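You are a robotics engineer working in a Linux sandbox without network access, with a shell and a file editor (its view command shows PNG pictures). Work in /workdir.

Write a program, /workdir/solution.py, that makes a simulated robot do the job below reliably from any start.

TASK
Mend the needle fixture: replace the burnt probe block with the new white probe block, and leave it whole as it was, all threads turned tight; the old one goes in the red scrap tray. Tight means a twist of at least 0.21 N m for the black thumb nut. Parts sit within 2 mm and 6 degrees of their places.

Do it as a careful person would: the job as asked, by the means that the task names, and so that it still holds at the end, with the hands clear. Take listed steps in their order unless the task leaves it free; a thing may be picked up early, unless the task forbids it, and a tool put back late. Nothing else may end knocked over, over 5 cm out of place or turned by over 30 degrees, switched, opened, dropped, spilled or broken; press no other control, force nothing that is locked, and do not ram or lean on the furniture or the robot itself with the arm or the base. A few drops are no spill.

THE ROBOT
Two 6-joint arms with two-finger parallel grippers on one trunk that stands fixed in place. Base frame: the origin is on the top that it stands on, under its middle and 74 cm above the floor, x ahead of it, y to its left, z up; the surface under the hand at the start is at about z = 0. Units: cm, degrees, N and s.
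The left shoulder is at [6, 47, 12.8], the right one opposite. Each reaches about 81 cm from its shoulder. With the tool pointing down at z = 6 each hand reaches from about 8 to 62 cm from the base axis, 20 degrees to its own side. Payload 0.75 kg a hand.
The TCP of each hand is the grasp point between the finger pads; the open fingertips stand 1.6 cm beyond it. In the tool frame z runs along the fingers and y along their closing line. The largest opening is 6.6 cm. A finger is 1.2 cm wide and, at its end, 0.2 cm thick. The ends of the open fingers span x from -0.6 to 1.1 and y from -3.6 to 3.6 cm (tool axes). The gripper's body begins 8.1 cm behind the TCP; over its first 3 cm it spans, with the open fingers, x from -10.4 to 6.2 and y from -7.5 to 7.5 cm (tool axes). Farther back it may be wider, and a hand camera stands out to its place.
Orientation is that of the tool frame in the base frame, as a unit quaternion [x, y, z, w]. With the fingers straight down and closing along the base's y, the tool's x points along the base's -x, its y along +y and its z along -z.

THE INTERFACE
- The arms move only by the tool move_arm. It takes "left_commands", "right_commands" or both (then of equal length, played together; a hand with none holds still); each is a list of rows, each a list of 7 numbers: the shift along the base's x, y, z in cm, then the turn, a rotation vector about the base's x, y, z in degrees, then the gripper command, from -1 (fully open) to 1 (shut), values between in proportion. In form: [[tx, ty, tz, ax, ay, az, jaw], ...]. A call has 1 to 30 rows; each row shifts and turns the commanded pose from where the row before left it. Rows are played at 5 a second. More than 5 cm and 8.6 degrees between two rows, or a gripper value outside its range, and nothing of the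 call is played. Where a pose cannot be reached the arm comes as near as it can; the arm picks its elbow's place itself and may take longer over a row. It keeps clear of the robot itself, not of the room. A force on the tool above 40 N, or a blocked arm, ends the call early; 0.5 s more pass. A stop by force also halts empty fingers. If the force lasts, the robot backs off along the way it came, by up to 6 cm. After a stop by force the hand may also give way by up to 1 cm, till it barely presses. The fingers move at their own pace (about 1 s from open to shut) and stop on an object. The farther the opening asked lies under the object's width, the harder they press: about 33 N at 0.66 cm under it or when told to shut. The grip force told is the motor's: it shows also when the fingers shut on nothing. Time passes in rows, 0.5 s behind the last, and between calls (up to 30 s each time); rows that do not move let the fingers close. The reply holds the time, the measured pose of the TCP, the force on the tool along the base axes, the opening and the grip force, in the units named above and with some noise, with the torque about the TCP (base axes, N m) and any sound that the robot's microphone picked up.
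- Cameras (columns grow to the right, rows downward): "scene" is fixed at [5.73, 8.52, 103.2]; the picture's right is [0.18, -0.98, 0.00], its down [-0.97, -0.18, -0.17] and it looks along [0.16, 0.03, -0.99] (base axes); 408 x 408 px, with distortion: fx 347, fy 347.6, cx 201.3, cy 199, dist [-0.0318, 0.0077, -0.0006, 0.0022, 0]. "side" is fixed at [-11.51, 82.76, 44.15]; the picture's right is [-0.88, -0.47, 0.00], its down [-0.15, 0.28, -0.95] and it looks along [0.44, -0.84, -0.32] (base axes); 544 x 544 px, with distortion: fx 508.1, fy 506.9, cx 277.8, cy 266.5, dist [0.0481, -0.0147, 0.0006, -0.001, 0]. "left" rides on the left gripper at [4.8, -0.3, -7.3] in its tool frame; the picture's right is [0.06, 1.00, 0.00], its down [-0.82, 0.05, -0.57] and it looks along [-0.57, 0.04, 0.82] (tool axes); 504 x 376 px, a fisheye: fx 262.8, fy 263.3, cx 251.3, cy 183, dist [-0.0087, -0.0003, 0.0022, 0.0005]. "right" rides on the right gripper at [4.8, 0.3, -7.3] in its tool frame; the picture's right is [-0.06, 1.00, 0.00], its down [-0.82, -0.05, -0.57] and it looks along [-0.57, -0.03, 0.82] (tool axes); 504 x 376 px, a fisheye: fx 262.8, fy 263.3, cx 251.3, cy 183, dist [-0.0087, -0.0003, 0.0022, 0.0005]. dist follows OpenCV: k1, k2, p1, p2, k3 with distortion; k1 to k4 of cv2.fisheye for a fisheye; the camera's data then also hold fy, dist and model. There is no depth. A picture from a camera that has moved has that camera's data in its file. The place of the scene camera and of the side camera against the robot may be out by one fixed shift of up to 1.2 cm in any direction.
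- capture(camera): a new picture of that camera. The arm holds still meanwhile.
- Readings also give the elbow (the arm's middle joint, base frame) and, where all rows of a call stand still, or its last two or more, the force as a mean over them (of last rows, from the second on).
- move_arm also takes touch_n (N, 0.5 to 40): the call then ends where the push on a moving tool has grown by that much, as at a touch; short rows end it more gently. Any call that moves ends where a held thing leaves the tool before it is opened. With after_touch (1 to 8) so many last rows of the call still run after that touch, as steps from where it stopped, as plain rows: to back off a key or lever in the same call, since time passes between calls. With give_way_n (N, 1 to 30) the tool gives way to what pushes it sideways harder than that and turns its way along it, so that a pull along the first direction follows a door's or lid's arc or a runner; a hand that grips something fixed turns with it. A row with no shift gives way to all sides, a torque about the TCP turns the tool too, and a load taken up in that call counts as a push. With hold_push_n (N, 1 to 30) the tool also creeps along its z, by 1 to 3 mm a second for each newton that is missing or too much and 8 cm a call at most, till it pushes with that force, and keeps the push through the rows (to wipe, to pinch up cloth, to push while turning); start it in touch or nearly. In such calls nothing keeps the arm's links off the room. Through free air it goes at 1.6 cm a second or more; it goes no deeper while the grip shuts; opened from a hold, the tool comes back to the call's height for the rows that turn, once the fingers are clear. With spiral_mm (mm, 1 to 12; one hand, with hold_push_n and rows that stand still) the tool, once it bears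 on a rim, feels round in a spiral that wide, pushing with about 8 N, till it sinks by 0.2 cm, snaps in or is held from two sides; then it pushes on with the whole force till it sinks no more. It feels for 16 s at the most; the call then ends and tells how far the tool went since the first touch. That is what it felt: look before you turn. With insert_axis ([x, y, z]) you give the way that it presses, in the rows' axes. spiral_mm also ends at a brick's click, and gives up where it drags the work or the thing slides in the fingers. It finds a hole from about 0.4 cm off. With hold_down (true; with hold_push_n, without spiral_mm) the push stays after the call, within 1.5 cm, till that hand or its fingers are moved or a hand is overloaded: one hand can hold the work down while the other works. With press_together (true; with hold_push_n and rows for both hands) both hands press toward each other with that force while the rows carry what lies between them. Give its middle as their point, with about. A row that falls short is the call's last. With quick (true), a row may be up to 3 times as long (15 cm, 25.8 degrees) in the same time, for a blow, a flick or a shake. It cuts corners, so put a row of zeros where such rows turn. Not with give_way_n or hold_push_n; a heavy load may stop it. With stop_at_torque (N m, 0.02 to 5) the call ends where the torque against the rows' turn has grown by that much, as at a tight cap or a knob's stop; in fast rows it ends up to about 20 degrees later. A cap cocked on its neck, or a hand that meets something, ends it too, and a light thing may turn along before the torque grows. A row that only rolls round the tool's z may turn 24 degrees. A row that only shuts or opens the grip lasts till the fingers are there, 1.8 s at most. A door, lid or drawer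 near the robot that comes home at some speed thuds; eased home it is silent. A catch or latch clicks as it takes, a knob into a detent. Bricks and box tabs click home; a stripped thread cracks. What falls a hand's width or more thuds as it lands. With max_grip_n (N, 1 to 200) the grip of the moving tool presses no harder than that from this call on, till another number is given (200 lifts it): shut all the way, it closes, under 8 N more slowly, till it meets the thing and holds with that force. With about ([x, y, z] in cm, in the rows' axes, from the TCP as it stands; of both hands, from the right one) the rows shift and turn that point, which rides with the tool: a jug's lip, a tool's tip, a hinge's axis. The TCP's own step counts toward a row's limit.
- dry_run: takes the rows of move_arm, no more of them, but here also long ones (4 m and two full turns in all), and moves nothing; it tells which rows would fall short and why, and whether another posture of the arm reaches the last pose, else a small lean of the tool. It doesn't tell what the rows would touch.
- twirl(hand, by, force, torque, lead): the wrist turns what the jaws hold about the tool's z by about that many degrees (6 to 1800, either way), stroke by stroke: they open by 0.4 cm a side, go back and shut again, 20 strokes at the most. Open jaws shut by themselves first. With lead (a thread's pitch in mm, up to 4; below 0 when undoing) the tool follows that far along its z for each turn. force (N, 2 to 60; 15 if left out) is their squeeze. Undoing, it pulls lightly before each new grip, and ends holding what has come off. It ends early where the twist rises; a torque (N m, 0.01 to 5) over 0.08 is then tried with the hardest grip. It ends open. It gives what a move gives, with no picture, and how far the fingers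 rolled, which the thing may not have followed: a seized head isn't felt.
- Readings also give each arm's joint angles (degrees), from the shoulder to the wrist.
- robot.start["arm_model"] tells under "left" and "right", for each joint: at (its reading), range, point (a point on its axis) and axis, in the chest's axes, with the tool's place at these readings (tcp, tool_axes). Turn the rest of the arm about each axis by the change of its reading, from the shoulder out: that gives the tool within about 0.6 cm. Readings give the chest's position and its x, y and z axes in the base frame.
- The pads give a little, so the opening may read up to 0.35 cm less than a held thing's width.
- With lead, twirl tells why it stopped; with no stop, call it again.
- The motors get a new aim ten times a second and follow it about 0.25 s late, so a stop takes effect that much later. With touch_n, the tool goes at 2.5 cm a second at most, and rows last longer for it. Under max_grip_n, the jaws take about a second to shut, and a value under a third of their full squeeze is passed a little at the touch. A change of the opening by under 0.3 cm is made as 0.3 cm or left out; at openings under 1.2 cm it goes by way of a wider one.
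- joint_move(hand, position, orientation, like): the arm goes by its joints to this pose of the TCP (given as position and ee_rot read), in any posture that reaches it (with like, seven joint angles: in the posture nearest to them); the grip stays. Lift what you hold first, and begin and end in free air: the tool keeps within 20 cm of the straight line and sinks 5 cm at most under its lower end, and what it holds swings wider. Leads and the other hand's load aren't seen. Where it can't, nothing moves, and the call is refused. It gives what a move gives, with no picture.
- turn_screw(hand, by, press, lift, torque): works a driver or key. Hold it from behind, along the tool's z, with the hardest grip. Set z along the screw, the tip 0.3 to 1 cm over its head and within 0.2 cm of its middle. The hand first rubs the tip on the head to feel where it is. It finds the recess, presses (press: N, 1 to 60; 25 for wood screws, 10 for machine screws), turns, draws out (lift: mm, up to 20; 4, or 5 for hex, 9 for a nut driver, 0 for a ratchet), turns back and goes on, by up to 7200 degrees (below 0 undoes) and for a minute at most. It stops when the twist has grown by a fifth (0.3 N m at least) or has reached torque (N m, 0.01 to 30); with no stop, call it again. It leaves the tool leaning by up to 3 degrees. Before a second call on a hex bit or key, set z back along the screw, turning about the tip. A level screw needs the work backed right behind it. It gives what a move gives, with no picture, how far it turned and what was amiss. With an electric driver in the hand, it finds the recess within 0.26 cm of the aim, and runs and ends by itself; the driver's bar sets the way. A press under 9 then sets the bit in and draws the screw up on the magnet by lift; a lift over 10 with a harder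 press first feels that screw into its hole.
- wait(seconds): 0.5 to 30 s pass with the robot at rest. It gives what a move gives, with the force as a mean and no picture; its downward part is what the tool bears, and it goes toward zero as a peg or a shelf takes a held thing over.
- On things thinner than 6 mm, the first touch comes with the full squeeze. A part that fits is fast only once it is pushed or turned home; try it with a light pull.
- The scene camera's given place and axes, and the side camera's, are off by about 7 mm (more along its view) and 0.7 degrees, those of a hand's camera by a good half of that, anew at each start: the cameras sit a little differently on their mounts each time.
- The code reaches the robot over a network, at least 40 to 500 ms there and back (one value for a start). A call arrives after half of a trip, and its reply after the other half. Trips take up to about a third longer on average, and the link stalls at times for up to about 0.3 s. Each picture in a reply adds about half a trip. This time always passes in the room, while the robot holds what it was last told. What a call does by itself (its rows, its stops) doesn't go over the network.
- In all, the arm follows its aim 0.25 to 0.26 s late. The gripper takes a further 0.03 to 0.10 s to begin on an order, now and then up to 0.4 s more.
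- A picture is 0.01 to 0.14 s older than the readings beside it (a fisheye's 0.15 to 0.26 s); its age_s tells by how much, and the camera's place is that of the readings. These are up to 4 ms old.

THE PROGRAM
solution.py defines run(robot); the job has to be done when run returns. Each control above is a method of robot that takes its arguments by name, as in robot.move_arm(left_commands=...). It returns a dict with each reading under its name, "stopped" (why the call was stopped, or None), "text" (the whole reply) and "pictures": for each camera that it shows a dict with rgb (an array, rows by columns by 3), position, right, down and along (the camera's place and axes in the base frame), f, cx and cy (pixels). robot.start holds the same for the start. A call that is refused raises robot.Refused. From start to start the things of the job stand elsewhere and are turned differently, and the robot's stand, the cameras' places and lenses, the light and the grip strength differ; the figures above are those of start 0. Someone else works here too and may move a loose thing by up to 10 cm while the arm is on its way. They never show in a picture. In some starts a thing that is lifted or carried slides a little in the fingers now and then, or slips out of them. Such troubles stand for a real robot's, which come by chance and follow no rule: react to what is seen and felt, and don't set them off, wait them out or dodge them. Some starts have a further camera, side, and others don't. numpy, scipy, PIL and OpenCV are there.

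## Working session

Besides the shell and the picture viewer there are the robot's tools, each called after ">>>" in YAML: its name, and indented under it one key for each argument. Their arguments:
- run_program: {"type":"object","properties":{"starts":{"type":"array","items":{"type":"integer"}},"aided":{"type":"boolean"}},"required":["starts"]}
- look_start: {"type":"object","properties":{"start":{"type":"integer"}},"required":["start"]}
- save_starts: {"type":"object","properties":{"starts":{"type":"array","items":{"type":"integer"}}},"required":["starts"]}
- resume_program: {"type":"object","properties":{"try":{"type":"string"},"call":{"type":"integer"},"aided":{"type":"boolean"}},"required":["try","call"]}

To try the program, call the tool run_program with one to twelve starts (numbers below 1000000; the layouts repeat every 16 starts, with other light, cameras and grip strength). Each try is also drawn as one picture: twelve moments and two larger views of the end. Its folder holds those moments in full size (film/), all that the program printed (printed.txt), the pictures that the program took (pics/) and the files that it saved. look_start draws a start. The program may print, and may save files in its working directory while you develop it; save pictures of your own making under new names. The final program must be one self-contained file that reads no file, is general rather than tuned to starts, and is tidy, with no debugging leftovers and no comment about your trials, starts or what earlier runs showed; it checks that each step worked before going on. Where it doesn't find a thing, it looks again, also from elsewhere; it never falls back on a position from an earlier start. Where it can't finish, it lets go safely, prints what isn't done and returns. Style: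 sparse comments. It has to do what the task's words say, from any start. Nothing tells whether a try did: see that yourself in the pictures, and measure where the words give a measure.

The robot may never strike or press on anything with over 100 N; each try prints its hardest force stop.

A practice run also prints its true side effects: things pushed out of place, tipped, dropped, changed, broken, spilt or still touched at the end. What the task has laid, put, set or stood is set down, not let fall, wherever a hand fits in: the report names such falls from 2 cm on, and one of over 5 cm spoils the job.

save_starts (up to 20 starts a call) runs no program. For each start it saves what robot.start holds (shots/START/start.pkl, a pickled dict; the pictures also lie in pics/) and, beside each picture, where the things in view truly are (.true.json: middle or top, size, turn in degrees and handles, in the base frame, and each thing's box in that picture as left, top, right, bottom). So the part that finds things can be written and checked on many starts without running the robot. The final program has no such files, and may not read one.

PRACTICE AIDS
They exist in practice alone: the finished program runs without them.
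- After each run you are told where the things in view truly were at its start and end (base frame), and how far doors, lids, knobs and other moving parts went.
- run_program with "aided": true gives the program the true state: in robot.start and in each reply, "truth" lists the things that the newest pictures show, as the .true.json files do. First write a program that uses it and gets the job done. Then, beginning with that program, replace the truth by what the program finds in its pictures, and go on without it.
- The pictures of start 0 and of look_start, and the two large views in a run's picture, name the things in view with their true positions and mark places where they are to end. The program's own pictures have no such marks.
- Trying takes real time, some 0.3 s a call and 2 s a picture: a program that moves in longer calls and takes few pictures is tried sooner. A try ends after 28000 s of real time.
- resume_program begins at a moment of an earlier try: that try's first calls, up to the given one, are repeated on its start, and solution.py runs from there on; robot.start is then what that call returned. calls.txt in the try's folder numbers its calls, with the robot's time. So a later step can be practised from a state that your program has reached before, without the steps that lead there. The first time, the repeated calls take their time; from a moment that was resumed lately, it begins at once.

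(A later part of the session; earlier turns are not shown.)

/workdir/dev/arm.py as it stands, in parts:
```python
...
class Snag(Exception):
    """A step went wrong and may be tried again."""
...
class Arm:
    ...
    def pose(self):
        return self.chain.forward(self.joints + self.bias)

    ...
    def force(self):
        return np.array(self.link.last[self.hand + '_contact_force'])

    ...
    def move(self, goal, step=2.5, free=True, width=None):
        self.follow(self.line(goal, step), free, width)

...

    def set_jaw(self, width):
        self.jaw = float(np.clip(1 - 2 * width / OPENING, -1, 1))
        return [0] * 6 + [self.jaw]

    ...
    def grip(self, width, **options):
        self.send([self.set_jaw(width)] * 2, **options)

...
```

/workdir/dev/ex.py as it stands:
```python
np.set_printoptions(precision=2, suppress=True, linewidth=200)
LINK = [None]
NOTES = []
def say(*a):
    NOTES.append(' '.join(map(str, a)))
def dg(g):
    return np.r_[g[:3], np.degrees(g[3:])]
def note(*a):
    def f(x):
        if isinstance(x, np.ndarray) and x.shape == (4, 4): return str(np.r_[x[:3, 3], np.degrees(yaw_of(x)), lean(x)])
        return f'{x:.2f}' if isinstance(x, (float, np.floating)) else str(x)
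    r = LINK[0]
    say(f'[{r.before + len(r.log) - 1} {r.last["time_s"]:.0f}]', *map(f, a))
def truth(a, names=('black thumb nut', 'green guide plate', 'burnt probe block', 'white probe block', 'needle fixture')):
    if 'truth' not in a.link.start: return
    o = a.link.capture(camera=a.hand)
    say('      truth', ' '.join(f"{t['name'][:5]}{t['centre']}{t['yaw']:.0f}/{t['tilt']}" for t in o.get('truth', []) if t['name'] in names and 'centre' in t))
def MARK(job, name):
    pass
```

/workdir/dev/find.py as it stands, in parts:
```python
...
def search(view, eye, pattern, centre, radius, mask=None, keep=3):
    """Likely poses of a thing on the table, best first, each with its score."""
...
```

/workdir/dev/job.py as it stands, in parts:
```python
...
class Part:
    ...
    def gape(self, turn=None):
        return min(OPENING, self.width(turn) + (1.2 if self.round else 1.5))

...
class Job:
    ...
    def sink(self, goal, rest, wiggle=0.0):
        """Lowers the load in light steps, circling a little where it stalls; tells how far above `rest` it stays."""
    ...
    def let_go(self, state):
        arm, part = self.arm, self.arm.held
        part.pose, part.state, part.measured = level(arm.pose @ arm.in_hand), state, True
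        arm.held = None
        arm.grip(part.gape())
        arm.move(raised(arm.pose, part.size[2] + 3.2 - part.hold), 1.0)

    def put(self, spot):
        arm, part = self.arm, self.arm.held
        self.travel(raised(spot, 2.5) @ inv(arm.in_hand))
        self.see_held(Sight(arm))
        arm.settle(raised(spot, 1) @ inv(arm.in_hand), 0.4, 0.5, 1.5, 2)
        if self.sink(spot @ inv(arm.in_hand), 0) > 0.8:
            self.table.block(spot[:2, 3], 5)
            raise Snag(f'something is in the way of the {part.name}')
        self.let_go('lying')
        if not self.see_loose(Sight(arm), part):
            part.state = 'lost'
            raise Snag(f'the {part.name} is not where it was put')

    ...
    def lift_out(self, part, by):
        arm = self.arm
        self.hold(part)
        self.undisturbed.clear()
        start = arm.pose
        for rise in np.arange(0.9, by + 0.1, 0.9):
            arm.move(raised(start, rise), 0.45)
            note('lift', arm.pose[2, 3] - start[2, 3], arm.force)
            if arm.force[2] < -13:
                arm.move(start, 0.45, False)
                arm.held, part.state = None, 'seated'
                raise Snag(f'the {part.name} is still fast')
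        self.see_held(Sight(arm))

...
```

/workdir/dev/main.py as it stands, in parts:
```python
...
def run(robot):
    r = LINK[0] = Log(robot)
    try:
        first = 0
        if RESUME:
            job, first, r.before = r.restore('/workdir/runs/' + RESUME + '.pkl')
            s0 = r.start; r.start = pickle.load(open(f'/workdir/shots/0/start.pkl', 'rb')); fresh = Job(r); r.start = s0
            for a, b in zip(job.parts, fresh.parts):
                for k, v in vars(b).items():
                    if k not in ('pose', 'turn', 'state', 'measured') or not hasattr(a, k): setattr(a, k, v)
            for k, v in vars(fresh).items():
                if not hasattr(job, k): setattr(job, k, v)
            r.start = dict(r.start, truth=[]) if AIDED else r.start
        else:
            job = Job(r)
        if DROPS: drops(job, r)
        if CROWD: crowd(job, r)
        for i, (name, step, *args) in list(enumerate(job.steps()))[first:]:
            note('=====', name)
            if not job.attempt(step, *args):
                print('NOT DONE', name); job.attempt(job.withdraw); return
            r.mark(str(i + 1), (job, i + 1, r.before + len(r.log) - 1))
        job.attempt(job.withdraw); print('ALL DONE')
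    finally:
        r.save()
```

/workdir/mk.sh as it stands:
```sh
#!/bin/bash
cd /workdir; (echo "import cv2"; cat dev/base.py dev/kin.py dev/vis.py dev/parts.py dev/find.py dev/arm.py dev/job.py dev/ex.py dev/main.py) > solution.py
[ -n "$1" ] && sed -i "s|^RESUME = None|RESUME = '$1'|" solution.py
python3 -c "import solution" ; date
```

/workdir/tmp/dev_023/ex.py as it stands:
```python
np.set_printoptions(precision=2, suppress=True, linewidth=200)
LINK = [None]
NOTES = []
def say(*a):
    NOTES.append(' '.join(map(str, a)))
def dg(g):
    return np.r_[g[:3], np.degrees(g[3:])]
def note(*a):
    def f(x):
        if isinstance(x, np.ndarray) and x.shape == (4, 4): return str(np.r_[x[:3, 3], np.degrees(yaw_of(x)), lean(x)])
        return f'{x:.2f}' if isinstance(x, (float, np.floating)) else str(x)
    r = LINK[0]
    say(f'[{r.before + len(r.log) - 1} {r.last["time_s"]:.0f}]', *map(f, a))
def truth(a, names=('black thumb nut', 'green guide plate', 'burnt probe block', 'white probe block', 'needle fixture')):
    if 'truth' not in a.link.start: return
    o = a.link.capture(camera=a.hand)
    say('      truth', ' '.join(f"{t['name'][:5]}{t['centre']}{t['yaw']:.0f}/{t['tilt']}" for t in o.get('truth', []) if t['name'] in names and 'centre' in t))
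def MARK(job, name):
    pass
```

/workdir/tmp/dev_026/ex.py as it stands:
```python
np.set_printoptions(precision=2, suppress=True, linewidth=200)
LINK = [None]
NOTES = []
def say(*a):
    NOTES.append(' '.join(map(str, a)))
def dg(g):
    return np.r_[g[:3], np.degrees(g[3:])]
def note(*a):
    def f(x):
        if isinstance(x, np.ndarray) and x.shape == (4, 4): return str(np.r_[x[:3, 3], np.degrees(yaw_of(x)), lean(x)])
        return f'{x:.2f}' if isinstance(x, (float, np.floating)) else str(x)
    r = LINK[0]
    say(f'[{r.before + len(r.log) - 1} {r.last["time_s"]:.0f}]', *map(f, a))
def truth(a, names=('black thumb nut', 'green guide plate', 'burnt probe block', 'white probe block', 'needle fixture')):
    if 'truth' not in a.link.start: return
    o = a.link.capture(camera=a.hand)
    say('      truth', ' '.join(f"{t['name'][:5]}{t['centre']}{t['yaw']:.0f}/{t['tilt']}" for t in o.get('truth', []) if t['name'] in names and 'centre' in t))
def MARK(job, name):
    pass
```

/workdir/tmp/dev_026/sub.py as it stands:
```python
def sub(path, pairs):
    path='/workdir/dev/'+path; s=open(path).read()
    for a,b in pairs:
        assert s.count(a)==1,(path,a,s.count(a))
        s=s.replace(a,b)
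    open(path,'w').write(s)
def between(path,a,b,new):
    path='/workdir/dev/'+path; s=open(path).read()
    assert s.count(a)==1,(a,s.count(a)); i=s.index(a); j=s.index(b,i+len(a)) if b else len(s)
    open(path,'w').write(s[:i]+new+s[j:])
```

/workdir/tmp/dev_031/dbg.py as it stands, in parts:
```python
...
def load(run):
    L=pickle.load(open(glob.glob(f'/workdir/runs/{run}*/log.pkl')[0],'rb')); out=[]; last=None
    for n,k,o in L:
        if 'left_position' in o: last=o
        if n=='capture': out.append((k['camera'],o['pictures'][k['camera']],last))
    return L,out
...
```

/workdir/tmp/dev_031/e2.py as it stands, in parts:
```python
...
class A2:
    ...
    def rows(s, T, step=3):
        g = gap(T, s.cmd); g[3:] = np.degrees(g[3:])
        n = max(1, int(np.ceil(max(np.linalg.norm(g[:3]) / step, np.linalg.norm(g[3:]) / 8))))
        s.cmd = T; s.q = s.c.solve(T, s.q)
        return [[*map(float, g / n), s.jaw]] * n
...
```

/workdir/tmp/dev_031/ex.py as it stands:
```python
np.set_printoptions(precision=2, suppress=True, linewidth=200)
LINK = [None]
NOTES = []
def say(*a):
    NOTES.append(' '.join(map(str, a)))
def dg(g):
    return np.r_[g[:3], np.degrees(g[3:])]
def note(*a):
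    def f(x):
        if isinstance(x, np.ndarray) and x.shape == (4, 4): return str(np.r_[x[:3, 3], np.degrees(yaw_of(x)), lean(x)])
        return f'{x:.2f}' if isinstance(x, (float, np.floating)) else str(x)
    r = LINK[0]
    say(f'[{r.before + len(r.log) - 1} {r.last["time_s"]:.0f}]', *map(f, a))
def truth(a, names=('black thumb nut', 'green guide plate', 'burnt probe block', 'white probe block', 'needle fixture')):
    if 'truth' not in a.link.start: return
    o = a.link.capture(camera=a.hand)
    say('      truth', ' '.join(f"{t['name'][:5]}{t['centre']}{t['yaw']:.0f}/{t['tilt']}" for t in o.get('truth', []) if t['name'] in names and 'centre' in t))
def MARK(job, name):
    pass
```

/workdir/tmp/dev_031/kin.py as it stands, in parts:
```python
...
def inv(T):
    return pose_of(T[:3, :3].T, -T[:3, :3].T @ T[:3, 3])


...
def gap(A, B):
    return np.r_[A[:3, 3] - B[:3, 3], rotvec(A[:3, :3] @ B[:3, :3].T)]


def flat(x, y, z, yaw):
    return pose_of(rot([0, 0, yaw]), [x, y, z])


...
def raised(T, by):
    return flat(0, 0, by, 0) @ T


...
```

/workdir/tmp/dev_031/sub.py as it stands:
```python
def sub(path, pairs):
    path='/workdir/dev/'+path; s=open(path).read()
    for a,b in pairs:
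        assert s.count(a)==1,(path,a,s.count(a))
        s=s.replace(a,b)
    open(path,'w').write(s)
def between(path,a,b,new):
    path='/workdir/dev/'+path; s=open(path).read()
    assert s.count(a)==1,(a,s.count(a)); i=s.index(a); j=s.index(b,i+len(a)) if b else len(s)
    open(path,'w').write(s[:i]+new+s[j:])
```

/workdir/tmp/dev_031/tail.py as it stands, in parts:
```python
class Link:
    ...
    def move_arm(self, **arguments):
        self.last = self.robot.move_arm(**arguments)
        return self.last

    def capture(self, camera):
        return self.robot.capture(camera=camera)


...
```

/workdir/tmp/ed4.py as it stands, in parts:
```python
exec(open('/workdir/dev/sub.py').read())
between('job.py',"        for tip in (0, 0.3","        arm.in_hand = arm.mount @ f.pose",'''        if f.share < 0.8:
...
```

View /workdir/tmp/a.png

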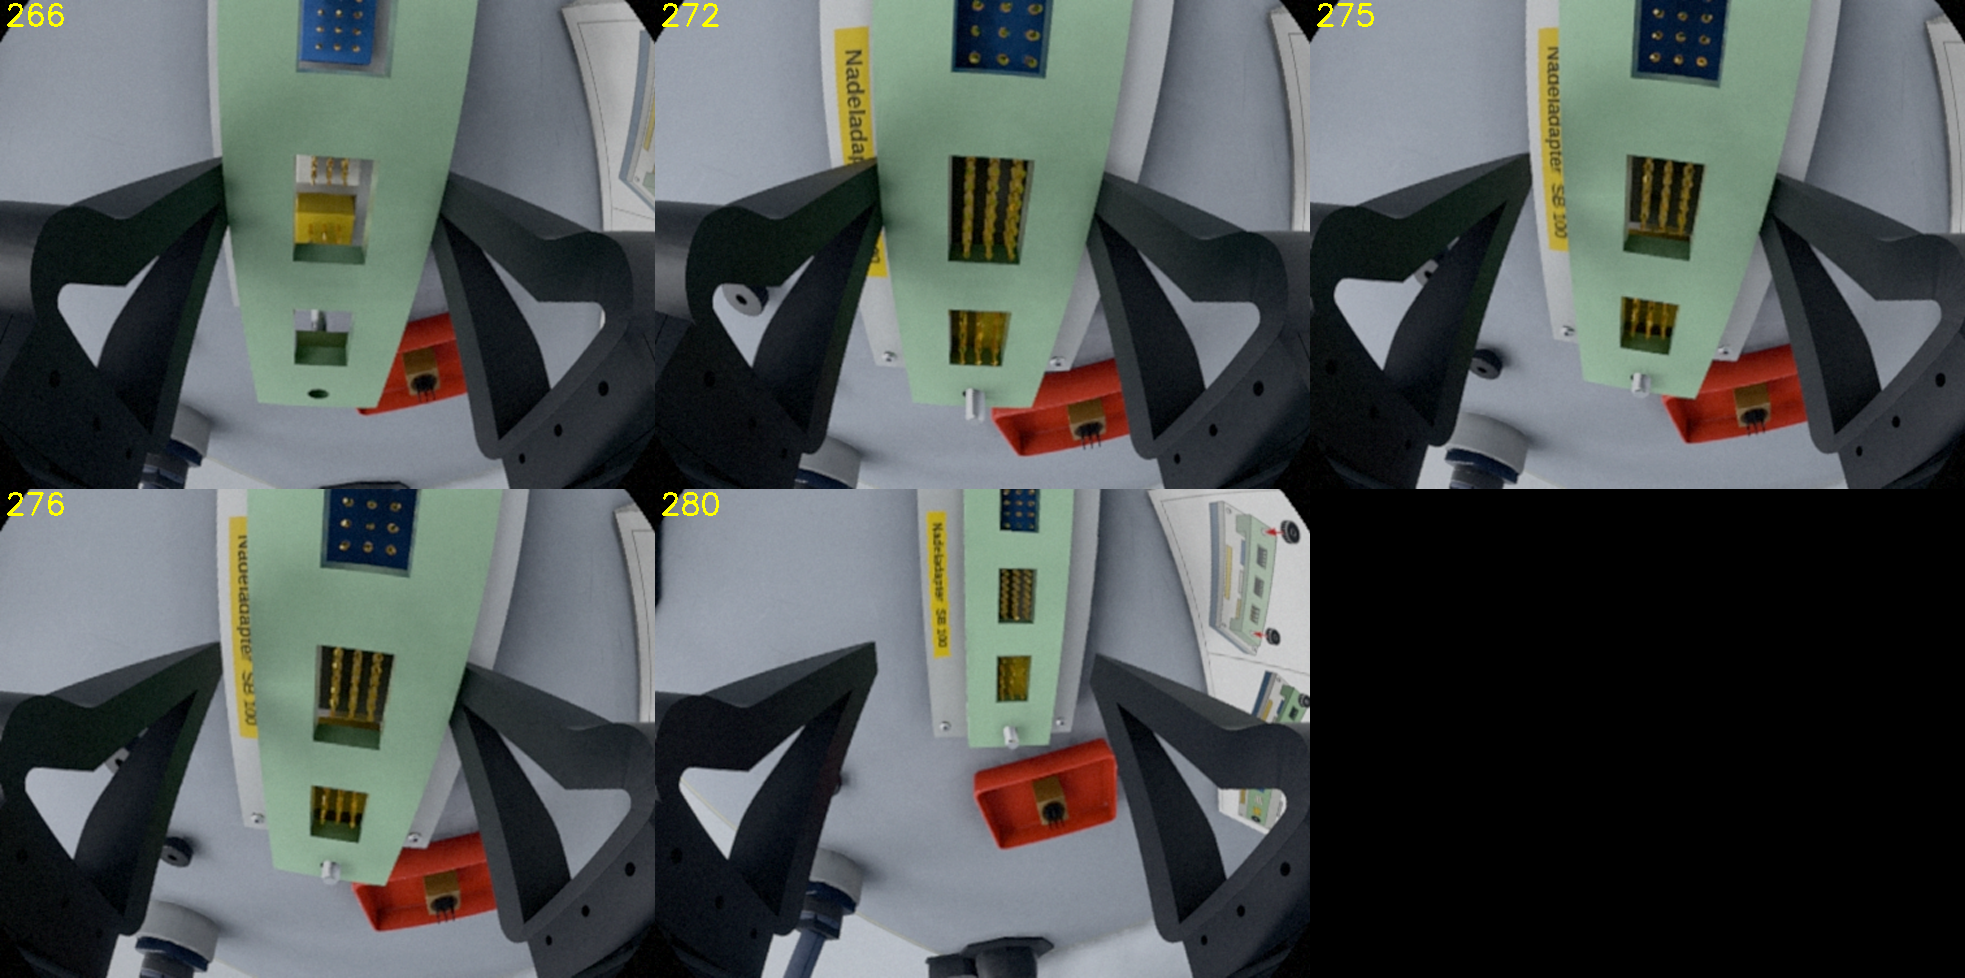

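```bash
cd /workdir && cat > tmp/pull.py <<'EOF'
import pickle,sys,glob,numpy as np,os,re
np.set_printoptions(precision=1,suppress=True,linewidth=200)
allz=[]
for d in sorted(glob.glob('/workdir/runs/02[4-9]*')+glob.glob('/workdir/runs/03*')):
    if not os.path.exists(d+'/log.pkl'): continue
    L=pickle.load(open(d+'/log.pkl','rb'))
    if not os.path.exists(d+'/notes.txt'): continue
    steps=[(int(m.group(1)),m.group(2)) for m in re.finditer(r'\[(\d+) \d+\] ===== (.*)',open(d+'/notes.txt').read())]
    if not steps or steps[0][0]: continue
    prev=None
    for i,(n,k,o) in enumerate(L):
        if n!='move_arm': continue
        h='left' if 'left_commands' in k else 'right'; rows=np.array(k[h+'_commands'])
        f=o[h+'_contact_force']
        if o[h+'_gripper_force']<3 and rows[:,2].sum()>0.5:
            if prev is not None and np.abs(prev).sum()==0 and o[h+'_width']>6: allz.append(f[2])
            if f[2]<-8: print(os.path.basename(d),i,[s for s in steps if s[0]<=i][-1][1],rows[:,:3].sum(0),o[h+'_position'],f,o[h+'_width'])
        prev=rows[:,:6]
print(len(allz),np.percentile(allz,[0,1,5,25,50,95]))
EOF
python3 tmp/pull.py; grep -n "^\[6[0-9] \|^\[7[0-9] " runs/034_start158/notes.txt | cut -c1-150 | head -40
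```

```text
034_start155 274 put the plate back [ 0.2 -0.1  5. ] [32.41, 22.53, 7.16] [-1.2, -3.8, -19.3] 6.58
034_start155 277 put the plate back [-0.5  0.4  4.2] [32.05, 23.01, 9.64] [2.9, -2.7, -26.1] 6.58
260 [-19.3  -4.1  -3.7  -2.9  -2.3   0.3]
47:[60 112] learn [ 0.    0.   -0.01 -0.01  0.01  0.  ]
48:[60 112] see 160 1.00 [  28.6    16.19    0.01 -134.15    0.01] [0.01 0.01 0.02]
49:[60 112] seated 61 0.90 [ 0.02 -0.    0.33  0.    0.   -0.  ]
50:[62 115] centre [ 0.1  -0.08  0.16 -0.55 -0.06 -0.22] [0.19 0.96 0.28 0.21 0.2  0.27]
51:[63 119] turned False [ 0.   1.6 -0.5] -0.04 2.82 159.15
52:[66 124] learn [-0.    0.01 -0.12 -0.04 -0.01 -0.  ]
53:[66 124] see 161 0.99 [  28.68   16.21    0.1  -133.75    0.04] [0.01 0.01 0.02]
54:[66 124] seated 66 0.97 [ 0.01 -0.01  0.43  0.    0.    0.  ]
55:[70 129] centre [ 0.18 -0.18  0.06 -0.11 -0.23 -0.57] [0.18 0.95 0.3  0.2  0.23 0.23]
56:[71 133] turned False [ 0.6  2.  -2.3] -0.06 2.60 158.89
57:[74 138] learn [-0.   -0.   -0.04  0.02 -0.02 -0.  ]
58:[74 138] see 164 0.99 [  28.78   16.46    0.04 -132.75    0.03] [0.01 0.01 0.02]
59:[74 138] seated 67 0.99 [ 0.01 -0.02  0.54  0.01  0.    0.  ]
60:[77 142] centre [ 0.06  0.08 -0.06  0.04 -0.03  0.4 ] [0.19 0.98 0.3  0.22 0.21 0.22]
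61:[78 146] turned False [-1.5  1.  -3.5] -0.05 2.82 158.90
```

```bash
cd /workdir && python3 - <<'EOF'
import pickle,numpy as np
L=pickle.load(open('runs/034_start155/log.pkl','rb'))
rows=L[274][1]['left_commands']; print(np.round(rows,2)); print(np.round(L[273][1]['left_commands'],2))
open('solution.py','w').write(f'''
import pickle
ROWS={rows}
def run(robot):
    log=[]
    def look():
        o=robot.capture(camera='left'); log.append(o)
        print([(t['name'][:5],t['centre'],t['tilt']) for t in o.get('truth',[]) if 'centre' in t and t['name'][:5] in ('green','needl')])
    look()
    for r in ROWS[:4]:
        for h in range(2):
            o=robot.move_arm(left_commands=[[x/2 for x in r[:6]]+[r[6]]]); print(o['left_position'],o['left_contact_force'],o['left_ft_torque'],o['left_joint angles'])
            look()
    pickle.dump(log,open('caps.pkl','wb'))
''')
EOF
grep -n "^27[2-5]\b\|^ *27[2-5][ :.]" runs/034_start155/calls.txt | cut -c1-150
```

```text
[[ 0.08 -0.03  1.73 -0.89 -0.85  0.11 -1.  ]
 [ 0.11 -0.09  1.58 -0.64 -0.72  0.05 -1.  ]
 [-0.01  0.02  0.85  0.02 -0.02  0.04 -1.  ]
 [-0.01  0.02  0.85  0.01 -0.01  0.04 -1.  ]
 [ 0.    0.    0.    0.    0.    0.   -1.  ]]
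[[ 0.  0.  0.  0.  0.  0. -1.]
 [ 0.  0.  0.  0.  0.  0. -1.]]
272:272 484.2 s capture
273:273 485.6 s move_arm
274:274 487.3 s move_arm
275:275 487.6 s capture
```

>>> resume_program:
  try: "034_start155"
  call: 273
  aided: true

```text
start 155: the program ran to its end; ended at 497 s after 17 calls; force stops 0; side effects: none; picture: runs/035_start155/film.png
truly, at the start (base frame, cm): needle fixture middle [33.7, 22.3, 3.5], turned -120.0 degrees; blue probe block middle [35.9, 26.8, 3.9], turned -120.0 degrees; white probe block middle [23.5, -8.8, 2.1], turned -4.0 degrees; yellow probe block middle [30.9, 18.2, 3.9], turned -120.0 degrees; green guide plate middle [33.4, 22.5, 4.3], turned -120.0 degrees; black thumb nut middle [37.9, 30.1, 6.4], turned -120.0 degrees; black thumb nut middle [29.0, 14.9, 6.4], turned -120.0 degrees; burnt probe block middle [33.4, 22.5, 3.9], turned -120.0 degrees; red scrap tray top [31.3, 1.0, 0.4], turned -10.0 degrees; red scrap tray middle [31.3, 1.0, 1.4], turned -10.0 degrees; fixture leaflet middle [59.5, 3.6, 13.3], turned -84.0 degrees; needle bin middle [63.5, 57.0, 3.0], turned -90.0 degrees
truly, at the end (base frame, cm): needle fixture middle [33.7, 22.4, 3.5], turned -120.0 degrees; blue probe block middle [35.9, 26.8, 3.9], turned -120.0 degrees; white probe block middle [33.4, 22.5, 3.9], turned 60.0 degrees; yellow probe block middle [30.9, 18.2, 3.9], turned -120.0 degrees; green guide plate middle [33.4, 22.6, 4.3], turned -120.0 degrees; black thumb nut middle [17.3, 22.1, 0.8], turned -71.0 degrees; black thumb nut middle [13.3, 13.1, 0.8], turned -51.0 degrees; burnt probe block middle [31.3, 1.1, 2.5], turned -100.0 degrees; red scrap tray top [31.3, 1.0, 0.4], turned -10.0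 degrees; red scrap tray middle [31.3, 1.0, 1.4], turned -10.0 degrees; fixture leaflet middle [59.5, 3.6, 13.3], turned -84.0 degrees
[('needl', [33.7, 22.4, 3.5], 0), ('green', [33.5, 22.5, 4.3], 0)]
[33.03, 22.14, 5.27] [0.8, -1.3, -0.9] [-0.08, -0.07, 0.0] [43.5, 9.2, 0.0, 113.5, -2.1, 55.0, -71.9]
[('needl', [33.7, 22.4, 3.5], 0), ('green', [33.5, 22.5, 4.3], 0)]
[32.95, 22.19, 5.54] [2.0, -1.6, -3.4] [-0.06, -0.08, -0.02] [43.5, 8.8, 0.0, 113.5, -2.1, 55.4, -72.0]
[('needl', [33.7, 22.4, 3.5], 0), ('green', [33.5, 22.5, 4.3], 0)]
[32.9, 22.27, 6.26] [1.3, -0.1, -3.2] [-0.07, -0.04, 0.01] [43.5, 8.0, 0.0, 113.0, -2.1, 56.9, -72.0]
[('needl', [33.7, 22.4, 3.5], 0), ('green', [33.4, 22.6, 4.3], 0)]
[32.95, 22.24, 7.04] [0.1, -0.7, -2.8] [-0.08, -0.1, 0.01] [43.5, 7.1, 0.0, 112.6, -2.1, 57.6, -72.0]
[('needl', [33.7, 22.4, 3.5], 0), ('green', [33.4, 22.6, 4.3], 0)]
[32.91, 22.28, 7.44] [-0.3, 0.5, -3.1] [-0.06, -0.13, 0.04] [43.5, 6.6, 0.0, 112.4, -2.1, 58.3, -72.0]
[('needl', [33.7, 22.4, 3.5], 0), ('green', [33.4, 22.6, 4.3], 0)]
[32.99, 22.19, 7.89] [-0.9, 0.8, -2.1] [-0.09, -0.11, 0.01] [43.5, 6.4, 0.0, 111.7, -2.1, 59.3, -72.0]
[('needl', [33.7, 22.4, 3.5], 0), ('green', [33.4, 22.6, 4.3], 0)]
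[33.04, 22.18, 8.31] [0.4, 0.8, -1.7] [-0.08, -0.07, -0.02] [43.5, 6.1, 0.0, 111.2, -2.1, 60.0, -72.0]
[('needl', [33.7, 22.4, 3.5], 0), ('green', [33.4, 22.6, 4.3], 0)]
[33.0, 22.23, 8.74] [-0.3, -1.2, -2.7] [-0.07, -0.11, 0.0] [43.5, 5.6, 0.0, 110.9, -2.1, 60.8, -72.0]
[('needl', [33.7, 22.4, 3.5], 0), ('green', [33.4, 22.6, 4.3], 0)]
```

```bash
cd /workdir/dev && cat > /tmp/ed3.py <<'EOF'
exec(open('/workdir/dev/sub.py').read())
sub('arm.py',[('''    def set_jaw(self''','''    def draw_up(self, start, by, pull):
        """Rises from a pose in short steps; comes back where it takes more than this pull, and tells if it got up."""
        for rise in np.linspace(0, by, int(by / 0.91) + 2)[1:]:
            self.move(raised(start, rise), 0.45)
            note('lift', dg(gap(self.pose, start)), self.force)
            if self.force[2] < -pull:
                self.move(start, 0.45, False)
                return False
        return True

    def set_jaw(self''')])
sub('job.py',[('''        start = arm.pose
        for rise in np.arange(0.9, by + 0.1, 0.9):
            arm.move(raised(start, rise), 0.45)
            note('lift', arm.pose[2, 3] - start[2, 3], arm.force)
            if arm.force[2] < -13:
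                arm.move(start, 0.45, False)
                arm.held, part.state = None, 'seated'
                raise Snag(f'the {part.name} is still fast')
''','''        if not arm.draw_up(arm.pose, by, 13):
            arm.held, part.state = None, 'seated'
            raise Snag(f'the {part.name} is still fast')
'''),('''        arm.held = None
        arm.grip(part.gape())
        arm.move(raised(arm.pose, part.size[2] + 3.2 - part.hold), 1.0)
''','''        arm.held, start = None, arm.pose
        arm.grip(part.gape())
        # a finger that brushes the part can catch on it
        for aside, pull in ((0, 9), (0.3, 9), (-0.3, 9), (0, 20)):
            if arm.draw_up(start @ flat(0, aside, 0, 0), part.size[2] + 3.2 - part.hold, pull):
                return
        raise Snag(f'the fingers do not come clear of the {part.name}')
''')])
EOF
python3 /tmp/ed3.py && cd .. && sed -i "s/if k not in ('pose', 'turn', 'state', 'measured')/if k not in ('pose', 'turn', 'state', 'measured', 'home')/" dev/main.py && ./mk.sh 034_start155/mark_7
```

```text
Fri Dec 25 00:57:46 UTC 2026
```

>>> resume_program:
  try: "034_start155"
  call: 248
  aided: true

```text
start 155: the program ran to its end; ended at 788 s after 195 calls; force stops 0; side effects: none; picture: runs/036_start155/film.png
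truly, at the start (base frame, cm): needle fixture middle [33.7, 22.3, 3.5], turned -120.0 degrees; blue probe block middle [35.9, 26.8, 3.9], turned -120.0 degrees; white probe block middle [23.5, -8.8, 2.1], turned -4.0 degrees; yellow probe block middle [30.9, 18.2, 3.9], turned -120.0 degrees; green guide plate middle [33.4, 22.5, 4.3], turned -120.0 degrees; black thumb nut middle [37.9, 30.1, 6.4], turned -120.0 degrees; black thumb nut middle [29.0, 14.9, 6.4], turned -120.0 degrees; burnt probe block middle [33.4, 22.5, 3.9], turned -120.0 degrees; red scrap tray top [31.3, 1.0, 0.4], turned -10.0 degrees; red scrap tray middle [31.3, 1.0, 1.4], turned -10.0 degrees; fixture leaflet middle [59.5, 3.6, 13.3], turned -84.0 degrees; needle bin middle [63.5, 57.0, 3.0], turned -90.0 degrees
truly, at the end (base frame, cm): needle fixture middle [33.6, 22.5, 3.5], turned -120.0 degrees; blue probe block middle [35.7, 27.0, 3.9], turned -120.0 degrees; white probe block middle [33.3, 22.6, 3.9], turned 60.0 degrees; yellow probe block middle [30.8, 18.3, 3.9], turned -120.0 degrees; green guide plate middle [33.3, 22.6, 4.3], turned -120.0 degrees; black thumb nut middle [37.6, 30.3, 6.4], turned -172.0 degrees; black thumb nut middle [28.9, 15.0, 6.4], turned -36.0 degrees; burnt probe block middle [31.3, 1.1, 2.5], turned -100.0 degrees; red scrap tray top [31.3, 1.0, 0.4], turned -10.0 degrees; needle bin middle [63.5, 57.0, 3.0], turned -90.0 degrees
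nut tightened to 0.42 N m as read
nut tightened to 0.39 N m as read
ALL DONE
```

```bash
cd /workdir && grep "lift \|sink" runs/036_start155/notes.txt | head -12; grep -B6 -A8 "SNAG" runs/034_start154/notes.txt | cut -c1-170;  grep -A14 "SNAG" runs/034_start149/notes.txt | cut -c1-170
```

```text
[275 485] sink 0 3.60 [ 0.05 -0.05  3.9  -0.19 -0.09  0.07] [-1.1  1.9  7.2]
[276 487] sink 0 2.90 [-0.06  0.01  2.97 -0.36 -0.24  0.02] [ 1.1 -0.3 -0.3]
[277 489] sink 0 1.97 [-0.01 -0.09  2.14 -0.18 -0.29  0.06] [0.1 1.4 0.2]
[278 491] sink 0 1.14 [-0.05 -0.04  1.19 -0.32 -0.27  0.  ] [ 0.1 -0.1 -0.4]
[279 492] sink 0 0.19 [-0.08 -0.01  0.29 -0.3  -0.29  0.04] [-0.1 -0.8 -0.6]
[280 494] sink 0 -0.40 [-0.   -0.07 -0.01 -0.3  -0.29  0.05] [-1.5  0.6 11.2]
[283 497] lift [ 0.01 -0.18  1.03 -0.43 -0.4  -0.04] [ 0.2 -0.3 -3.6]
[284 498] lift [-0.13 -0.07  1.86 -0.61 -0.35 -0.07] [-0.2 -1.1 -3.5]
[285 500] lift [ 0.05  0.03  2.7  -0.25 -0.08  0.14] [-0.9  0.  -1.4]
[286 501] lift [ 0.15  0.05  3.44 -0.04 -0.19  0.11] [-0.6  0.4 -3.6]
[308 535] sink 0 0.96 [0.05 0.05 1.02 0.17 0.11 0.13] [-0.7  0.1  1.8]
[309 537] sink 0 0.35 [0.   0.01 0.64 0.03 0.04 0.15] [-1.3  1.1 14.1]
[237 413] sink 0 0.00 [-0.03  0.09  0.28  0.24 -0.   -0.18] [ 1.9  2.2 15.9]
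[240 416] scrapped? [(array([-0.2 , -0.29,  0.  ]), np.float32(0.88700694))]
MARK 6 call 240
[240 416] ===== fit the white block
[244 425] small white block 21 0.21 [13.67 -8.83  0.   -6.75  0.07]
[244 425] small white block 108 0.93 [ 12.99 -12.66  -0.09  -5.6    0.58]
[244 425] SNAG the white block is out of reach
      truth needl[35.7, 10.3, 3.5]-92/0 white[11.4, -16.8, 2.1]174/0 green[10.8, 19.2, 1.3]-93/0 black[30.6, 31.1, 0.8]-123/0 black[19.9, 13.3, 0.8]-96/0 burnt[26.7, -16.
[250 437] small white block 43 0.40 [ 13.02 -13.69   0.06  -5.76   0.32]
[250 437] small white block 119 0.98 [ 11.22 -17.07  -0.18  -7.06   0.73]
[252 439] small white block 102 0.93 [ 11.35 -17.1   -0.11  -6.6    0.23]
[255 443] small white block 105 0.95 [ 11.36 -17.12  -0.1   -6.82   0.53]
[259 447] small white block 115 1.00 [ 11.38 -17.12  -0.06  -6.79   1.79]
[262 450] held 59 0.81 [-0.07  0.    0.08  0.   -0.    0.01]
[262 450] spot white block 0.96 [15.   -8.    0.   -6.54  0.  ]
[276 483] SNAG stopped in row 5 (left hand): the held thing left the tool; the commanded pose is now the measured one
      truth needl[34.2, 1.5, 3.5]-98/0 white[33.8, 1.6, 3.9]82/0 green[20.9, 14.1, 1.3]-95/0 black[30.4, 23.2, 0.8]-85/0 black[30.1, -21.1, 0.8]-113/0 burnt[16.0, -15.5, 
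[281 489] plate 157 1.00 [ 20.36  14.09  -0.02 -95.14   0.16]
[284 493] plate 227 0.96 [ 20.38  14.07  -0.05 -95.13   0.34]
[288 499] plate 216 0.92 [ 20.45  14.1   -0.04 -94.98   0.07]
[290 500] plate 223 0.99 [ 20.44  14.13  -0.02 -94.94   0.16]
[293 504] held 214 1.00 [-0.1  -0.01 -0.14  0.    0.48  0.1 ]
[295 507] held 200 0.93 [-0.1  -0.   -0.14  0.    0.45  0.12]
[295 507] learn [-0.01 -0.01  0.04  0.04 -0.05  0.  ]
[295 507] see 77 0.99 [ 33.43   1.65  -0.05 -97.43   0.06] [0.02 0.05 0.05]
[300 513] held 198 0.92 [-0.1  -0.01 -0.13  0.    0.46  0.11]
[300 513] line up 0.09 4.43 [ 0.07 -0.01  0.08  0.1  -0.1  -0.08]
[301 515] sink 0 3.68 [ 0.16 -0.17  4.17 -0.48 -0.49 -0.06] [ 3.7 -6.4 -0.8]
[302 519] sink 1 3.72 [ 0.01 -0.18  4.11 -0.55 -0.08 -0.14] [-1.6  3.  -2.3]
[303 523] sink 2 3.66 [ 0.31 -0.12  4.   -0.39 -0.41  0.19] [1.1 1.4 2.9]
```

```bash
cd /workdir && cat > tmp/ins.py <<'EOF'
import sys,glob,re,os
for d in sorted(sum((glob.glob(f'/workdir/runs/{a}_*') for a in sys.argv[1:]),[]), key=lambda d:int(d.split('start')[-1])):
    t=open(d+'/notes.txt').read()
    out=[]
    for sec in t.split('=====')[1:]:
        name=sec.split('\n')[0].strip()
        if name.startswith(('fit','put','tighten')):
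            out.append(f"{name[:3]} lu{sec.count('line up')} st{len(re.findall(r'sink [1-9]',sec))}"+(f" t{sec.count('centre')}" if name[0]=='t' else ''))
        if name.startswith('undo'): out.append(f"u{sec.count('centre')}")
    print(os.path.basename(d),' | '.join(out))
EOF
python3 tmp/ins.py 033 034
```

```text
033_start131 u8 | u8 | fit lu2 st0 | put lu1 st0 | tig lu1 st0 t6 | tig lu1 st0 t6
033_start136 u8 | u8 | fit lu2 st0 | put lu1 st0 | tig lu2 st0 t6 | tig lu1 st0 t6
033_start137 u9 | u8 | fit lu3 st0 | put lu1 st0 | tig lu1 st0 t6 | tig lu1 st0 t6
033_start138 u8 | u8 | fit lu2 st0 | put lu2 st0 | tig lu1 st0 t6 | tig lu1 st0 t6
033_start139 u8 | u9 | fit lu3 st0 | put lu1 st2 | tig lu2 st0 t6 | tig lu3 st3 t7
033_start140 u8 | u8 | fit lu2 st0 | put lu1 st0 | tig lu1 st0 t6 | tig lu2 st0 t6
033_start141 u8 | u9 | fit lu2 st0 | put lu1 st3 | tig lu1 st0 t7 | tig lu1 st2 t6
033_start142 u8 | u8 | fit lu2 st0 | put lu1 st0 | tig lu1 st0 t6 | tig lu1 st0 t7
033_start143 u8 | u8 | fit lu4 st0 | put lu2 st3 | tig lu1 st0 t6 | tig lu1 st0 t6
033_start144 u8 | u8 | fit lu2 st0 | put lu1 st0 | tig lu1 st0 t6 | tig lu1 st0 t6
033_start145 u8 | u8 | fit lu2 st0 | put lu2 st0 | tig lu1 st0 t6 | tig lu1 st0 t6
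033_start146 u8 | u8 | fit lu2 st0 | put lu4 st5 | tig lu1 st0 t6 | tig lu1 st0 t6
034_start147 u8 | u8 | fit lu2 st0 | put lu1 st0 | tig lu1 st0 t6 | tig lu1 st0 t6
034_start148 u8 | u8 | fit lu4 st0 | put lu1 st0 | tig lu5 st0 t6 | tig lu1 st1 t7
034_start149 u8 | u8 | fit lu2 st0 | put lu1 st3 | tig lu1 st0 t6 | tig lu2 st0 t6
034_start150 u8 | u8 | fit lu3 st0 | put lu1 st0 | tig lu1 st0 t6 | tig lu1 st0 t8
034_start151 u8 | u8 | fit lu2 st0 | put lu1 st1 | tig lu2 st0 t6 | tig lu3 st0 t8
034_start152 u8 | u8 | fit lu2 st0 | put lu1 st0 | tig lu3 st0 t8 | tig lu1 st0 t7
034_start153 u8 | u8 | fit lu2 st0 | put lu1 st0 | tig lu1 st0 t6 | tig lu2 st0 t6
034_start154 u9 | u8 | fit lu2 st0 | put lu4 st3 | tig lu2 st0 t6 | tig lu2 st0 t6
034_start155 u8 | u8 | fit lu2 st0 | put lu1 st0 | tig lu1 st0 t6 | tig lu2 st2 t6
034_start156 u8 | u7 | fit lu2 st0 | put lu1 st0 | tig lu1 st0 t6 | tig lu2 st0 t6
034_start157 u9 | u9 | fit lu3 st0 | put lu1 st0 | tig lu2 st0 t6 | tig lu2 st0 t7
034_start158 u9 | u9 | fit lu2 st0 | put lu3 st6 | tig lu1 st0 t6 | tig lu1 st0 t6
```

```bash
cd /workdir && cat > tmp/scan.py <<'EOF'
import pickle,sys,glob,numpy as np,os,re,collections
np.set_printoptions(precision=1,suppress=True,linewidth=200)
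for d in sorted(sum((glob.glob(f'/workdir/runs/{a}_*') for a in sys.argv[1:]),[]), key=lambda d:int(d.split('start')[-1])):
    L=pickle.load(open(d+'/log.pkl','rb')); notes=open(d+'/notes.txt').read()
    steps=[(int(m.group(1)),m.group(2)) for m in re.finditer(r'\[(\d+) \d+\] ===== (.*)',notes)]
    at=lambda i:[s for s in steps if s[0]<=i][-1][1][:9]
    fmax=(0,0); smax=(0,0); snd=[]; tilt=(0,0); first={}; mv={}
    for i,(n,k,o) in enumerate(L):
        if n=='move_arm':
            h='left' if 'left_commands' in k else 'right'; f=np.array(o[h+'_contact_force'])
            fmax=max(fmax,(abs(f[2]),i)); smax=max(smax,(round(np.hypot(*f[:2]),1),i))
            m=re.search(r'(thud|crack|click|snap|clatter)\w*',o['text'])
            if m: snd.append((i,m.group(0),at(i)))
        for t in o.get('truth',[]) or []:
            if 'centre' in t and t['name'] in('needle fixture','red scrap tray'):
                c=np.r_[t['centre'][:2],t['yaw']]; first.setdefault(t['name'],c); e=c-first[t['name']]
                mv[t['name'][:3]]=(round(float(np.hypot(*e[:2])),1),int((e[2]+180)%360-180)); tilt=max(tilt,(t['tilt'],i))
    print(os.path.basename(d),'fz',fmax,at(fmax[1]),'side',(float(smax[0]),smax[1]),at(smax[1]),'tilt',tilt,mv,snd,[s[:40] for s in re.findall(r'SNAG (.*)',notes)])
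EOF
python3 tmp/scan.py 033 034 | sed 's/np.float64//g' | cut -c1-230; ./mk.sh
```

```text
033_start131 fz ((19.7), 183) lift the  side (8.6, 232) fit the w tilt (0, 443) {'nee': (0.3, 1), 'red': (0.0, 0)} [] ['stopped in row 4 (left hand): the held t']
033_start136 fz ((20.4), 164) lift the  side (10.5, 4) find the  tilt (0, 393) {'nee': (0.3, 0), 'red': (0.0, 0)} [] []
033_start137 fz ((21.7), 329) tighten a side (11.7, 6) find the  tilt (0, 460) {'nee': (0.1, 0), 'red': (0.0, 0)} [] []
033_start138 fz ((17.4), 97) undo a nu side (9.9, 402) tighten a tilt (0, 449) {'nee': (0.1, 0), 'red': (0.0, 0)} [] []
033_start139 fz ((21.9), 207) lift the  side (9.6, 4) find the  tilt (0, 467) {'nee': (0.1, -2), 'red': (0.0, 0)} [] ['the white block is not where it was']
033_start140 fz ((21.0), 161) lift the  side (11.9, 6) find the  tilt (0, 396) {'nee': (0.1, -2), 'red': (0.1, 0)} [] []
033_start141 fz ((27.9), 203) lift the  side (11.0, 230) scrap the tilt (0, 469) {'nee': (0.4, 0), 'red': (0.0, 0)} [] []
033_start142 fz ((26.6), 190) lift the  side (9.4, 4) find the  tilt (0, 453) {'nee': (0.2, -1), 'red': (0.0, 0)} [] []
033_start143 fz ((19.6), 165) lift the  side (9.2, 4) find the  tilt (0, 417) {'nee': (0.4, 0), 'red': (0.0, 0)} [] []
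033_start144 fz ((20.7), 274) tighten a side (8.0, 4) find the  tilt (0, 393) {'nee': (0.4, 2), 'red': (0.0, 0)} [] []
033_start145 fz ((22.5), 193) lift the  side (10.0, 381) tighten a tilt (0, 438) {'nee': (0.2, 0), 'red': (0.0, 0)} [] ['the thumb nut is not where it was']
033_start146 fz ((17.0), 97) undo a nu side (9.6, 24) find the  tilt (0, 428) {'nee': (0.3, 1), 'red': (0.0, 0)} [] []
034_start147 fz ((19.4), 161) undo a nu side (9.7, 388) tighten a tilt (0, 439) {'nee': (0.2, 1), 'red': (0.0, 0)} [] []
034_start148 fz ((25.9), 195) lift the  side (8.7, 401) tighten a tilt (0, 459) {'nee': (0.2, -4), 'red': (0.0, 0)} [] []
034_start149 fz ((20.7), 159) undo a nu side (10.2, 213) scrap the tilt (0, 463) {'nee': (0.3, 2), 'red': (0.0, 0)} [] ['stopped in row 5 (left hand): the held t']
034_start150 fz ((26.5), 181) lift the  side (10.0, 232) fit the w tilt (0, 435) {'nee': (0.5, 3), 'red': (0.0, 0)} [] []
034_start151 fz ((20.8), 189) lift the  side (10.5, 4) find the  tilt (0, 450) {'nee': (0.2, 0), 'red': (0.0, 0)} [] []
034_start152 fz ((19.1), 136) undo a nu side (10.3, 4) find the  tilt (0, 415) {'nee': (0.4, -3), 'red': (0.0, 0)} [] []
034_start153 fz ((24.6), 303) tighten a side (11.4, 6) find the  tilt (0, 429) {'nee': (0.4, 1), 'red': (0.0, 0)} [] []
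034_start154 fz ((22.8), 191) lift the  side (10.6, 246) fit the w tilt (0, 497) {'nee': (0.2, -1), 'red': (0.0, 0)} [] ['the white block is out of reach']
034_start155 fz ((26.1), 277) put the p side (9.8, 223) fit the w tilt (28, 278) {'nee': (2.2, 4), 'red': (0.0, 0)} [] ['the fixture is not in sight']
034_start156 fz ((20.7), 152) lift the  side (11.9, 6) find the  tilt (0, 381) {'nee': (0.4, -1), 'red': (0.1, 0)} [] []
034_start157 fz ((28.3), 195) lift the  side (9.6, 226) scrap the tilt (0, 451) {'nee': (0.1, 0), 'red': (0.0, 0)} [] []
034_start158 fz ((26.5), 202) lift the  side (9.1, 260) fit the w tilt (0, 476) {'nee': (1.1, 7), 'red': (0.0, 0)} [] []
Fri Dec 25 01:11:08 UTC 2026
```

```bash
cd /workdir/dev && python3 - <<'EOF'
exec(open('/workdir/dev/sub.py').read())
sub('job.py',[("if self.sink(spot @ inv(arm.in_hand), 0) > 0.8:","if self.sink(spot @ inv(arm.in_hand), 0.15) > 0.65:")])
EOF
cd .. && ./mk.sh
```

```text
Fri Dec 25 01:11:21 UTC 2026
```

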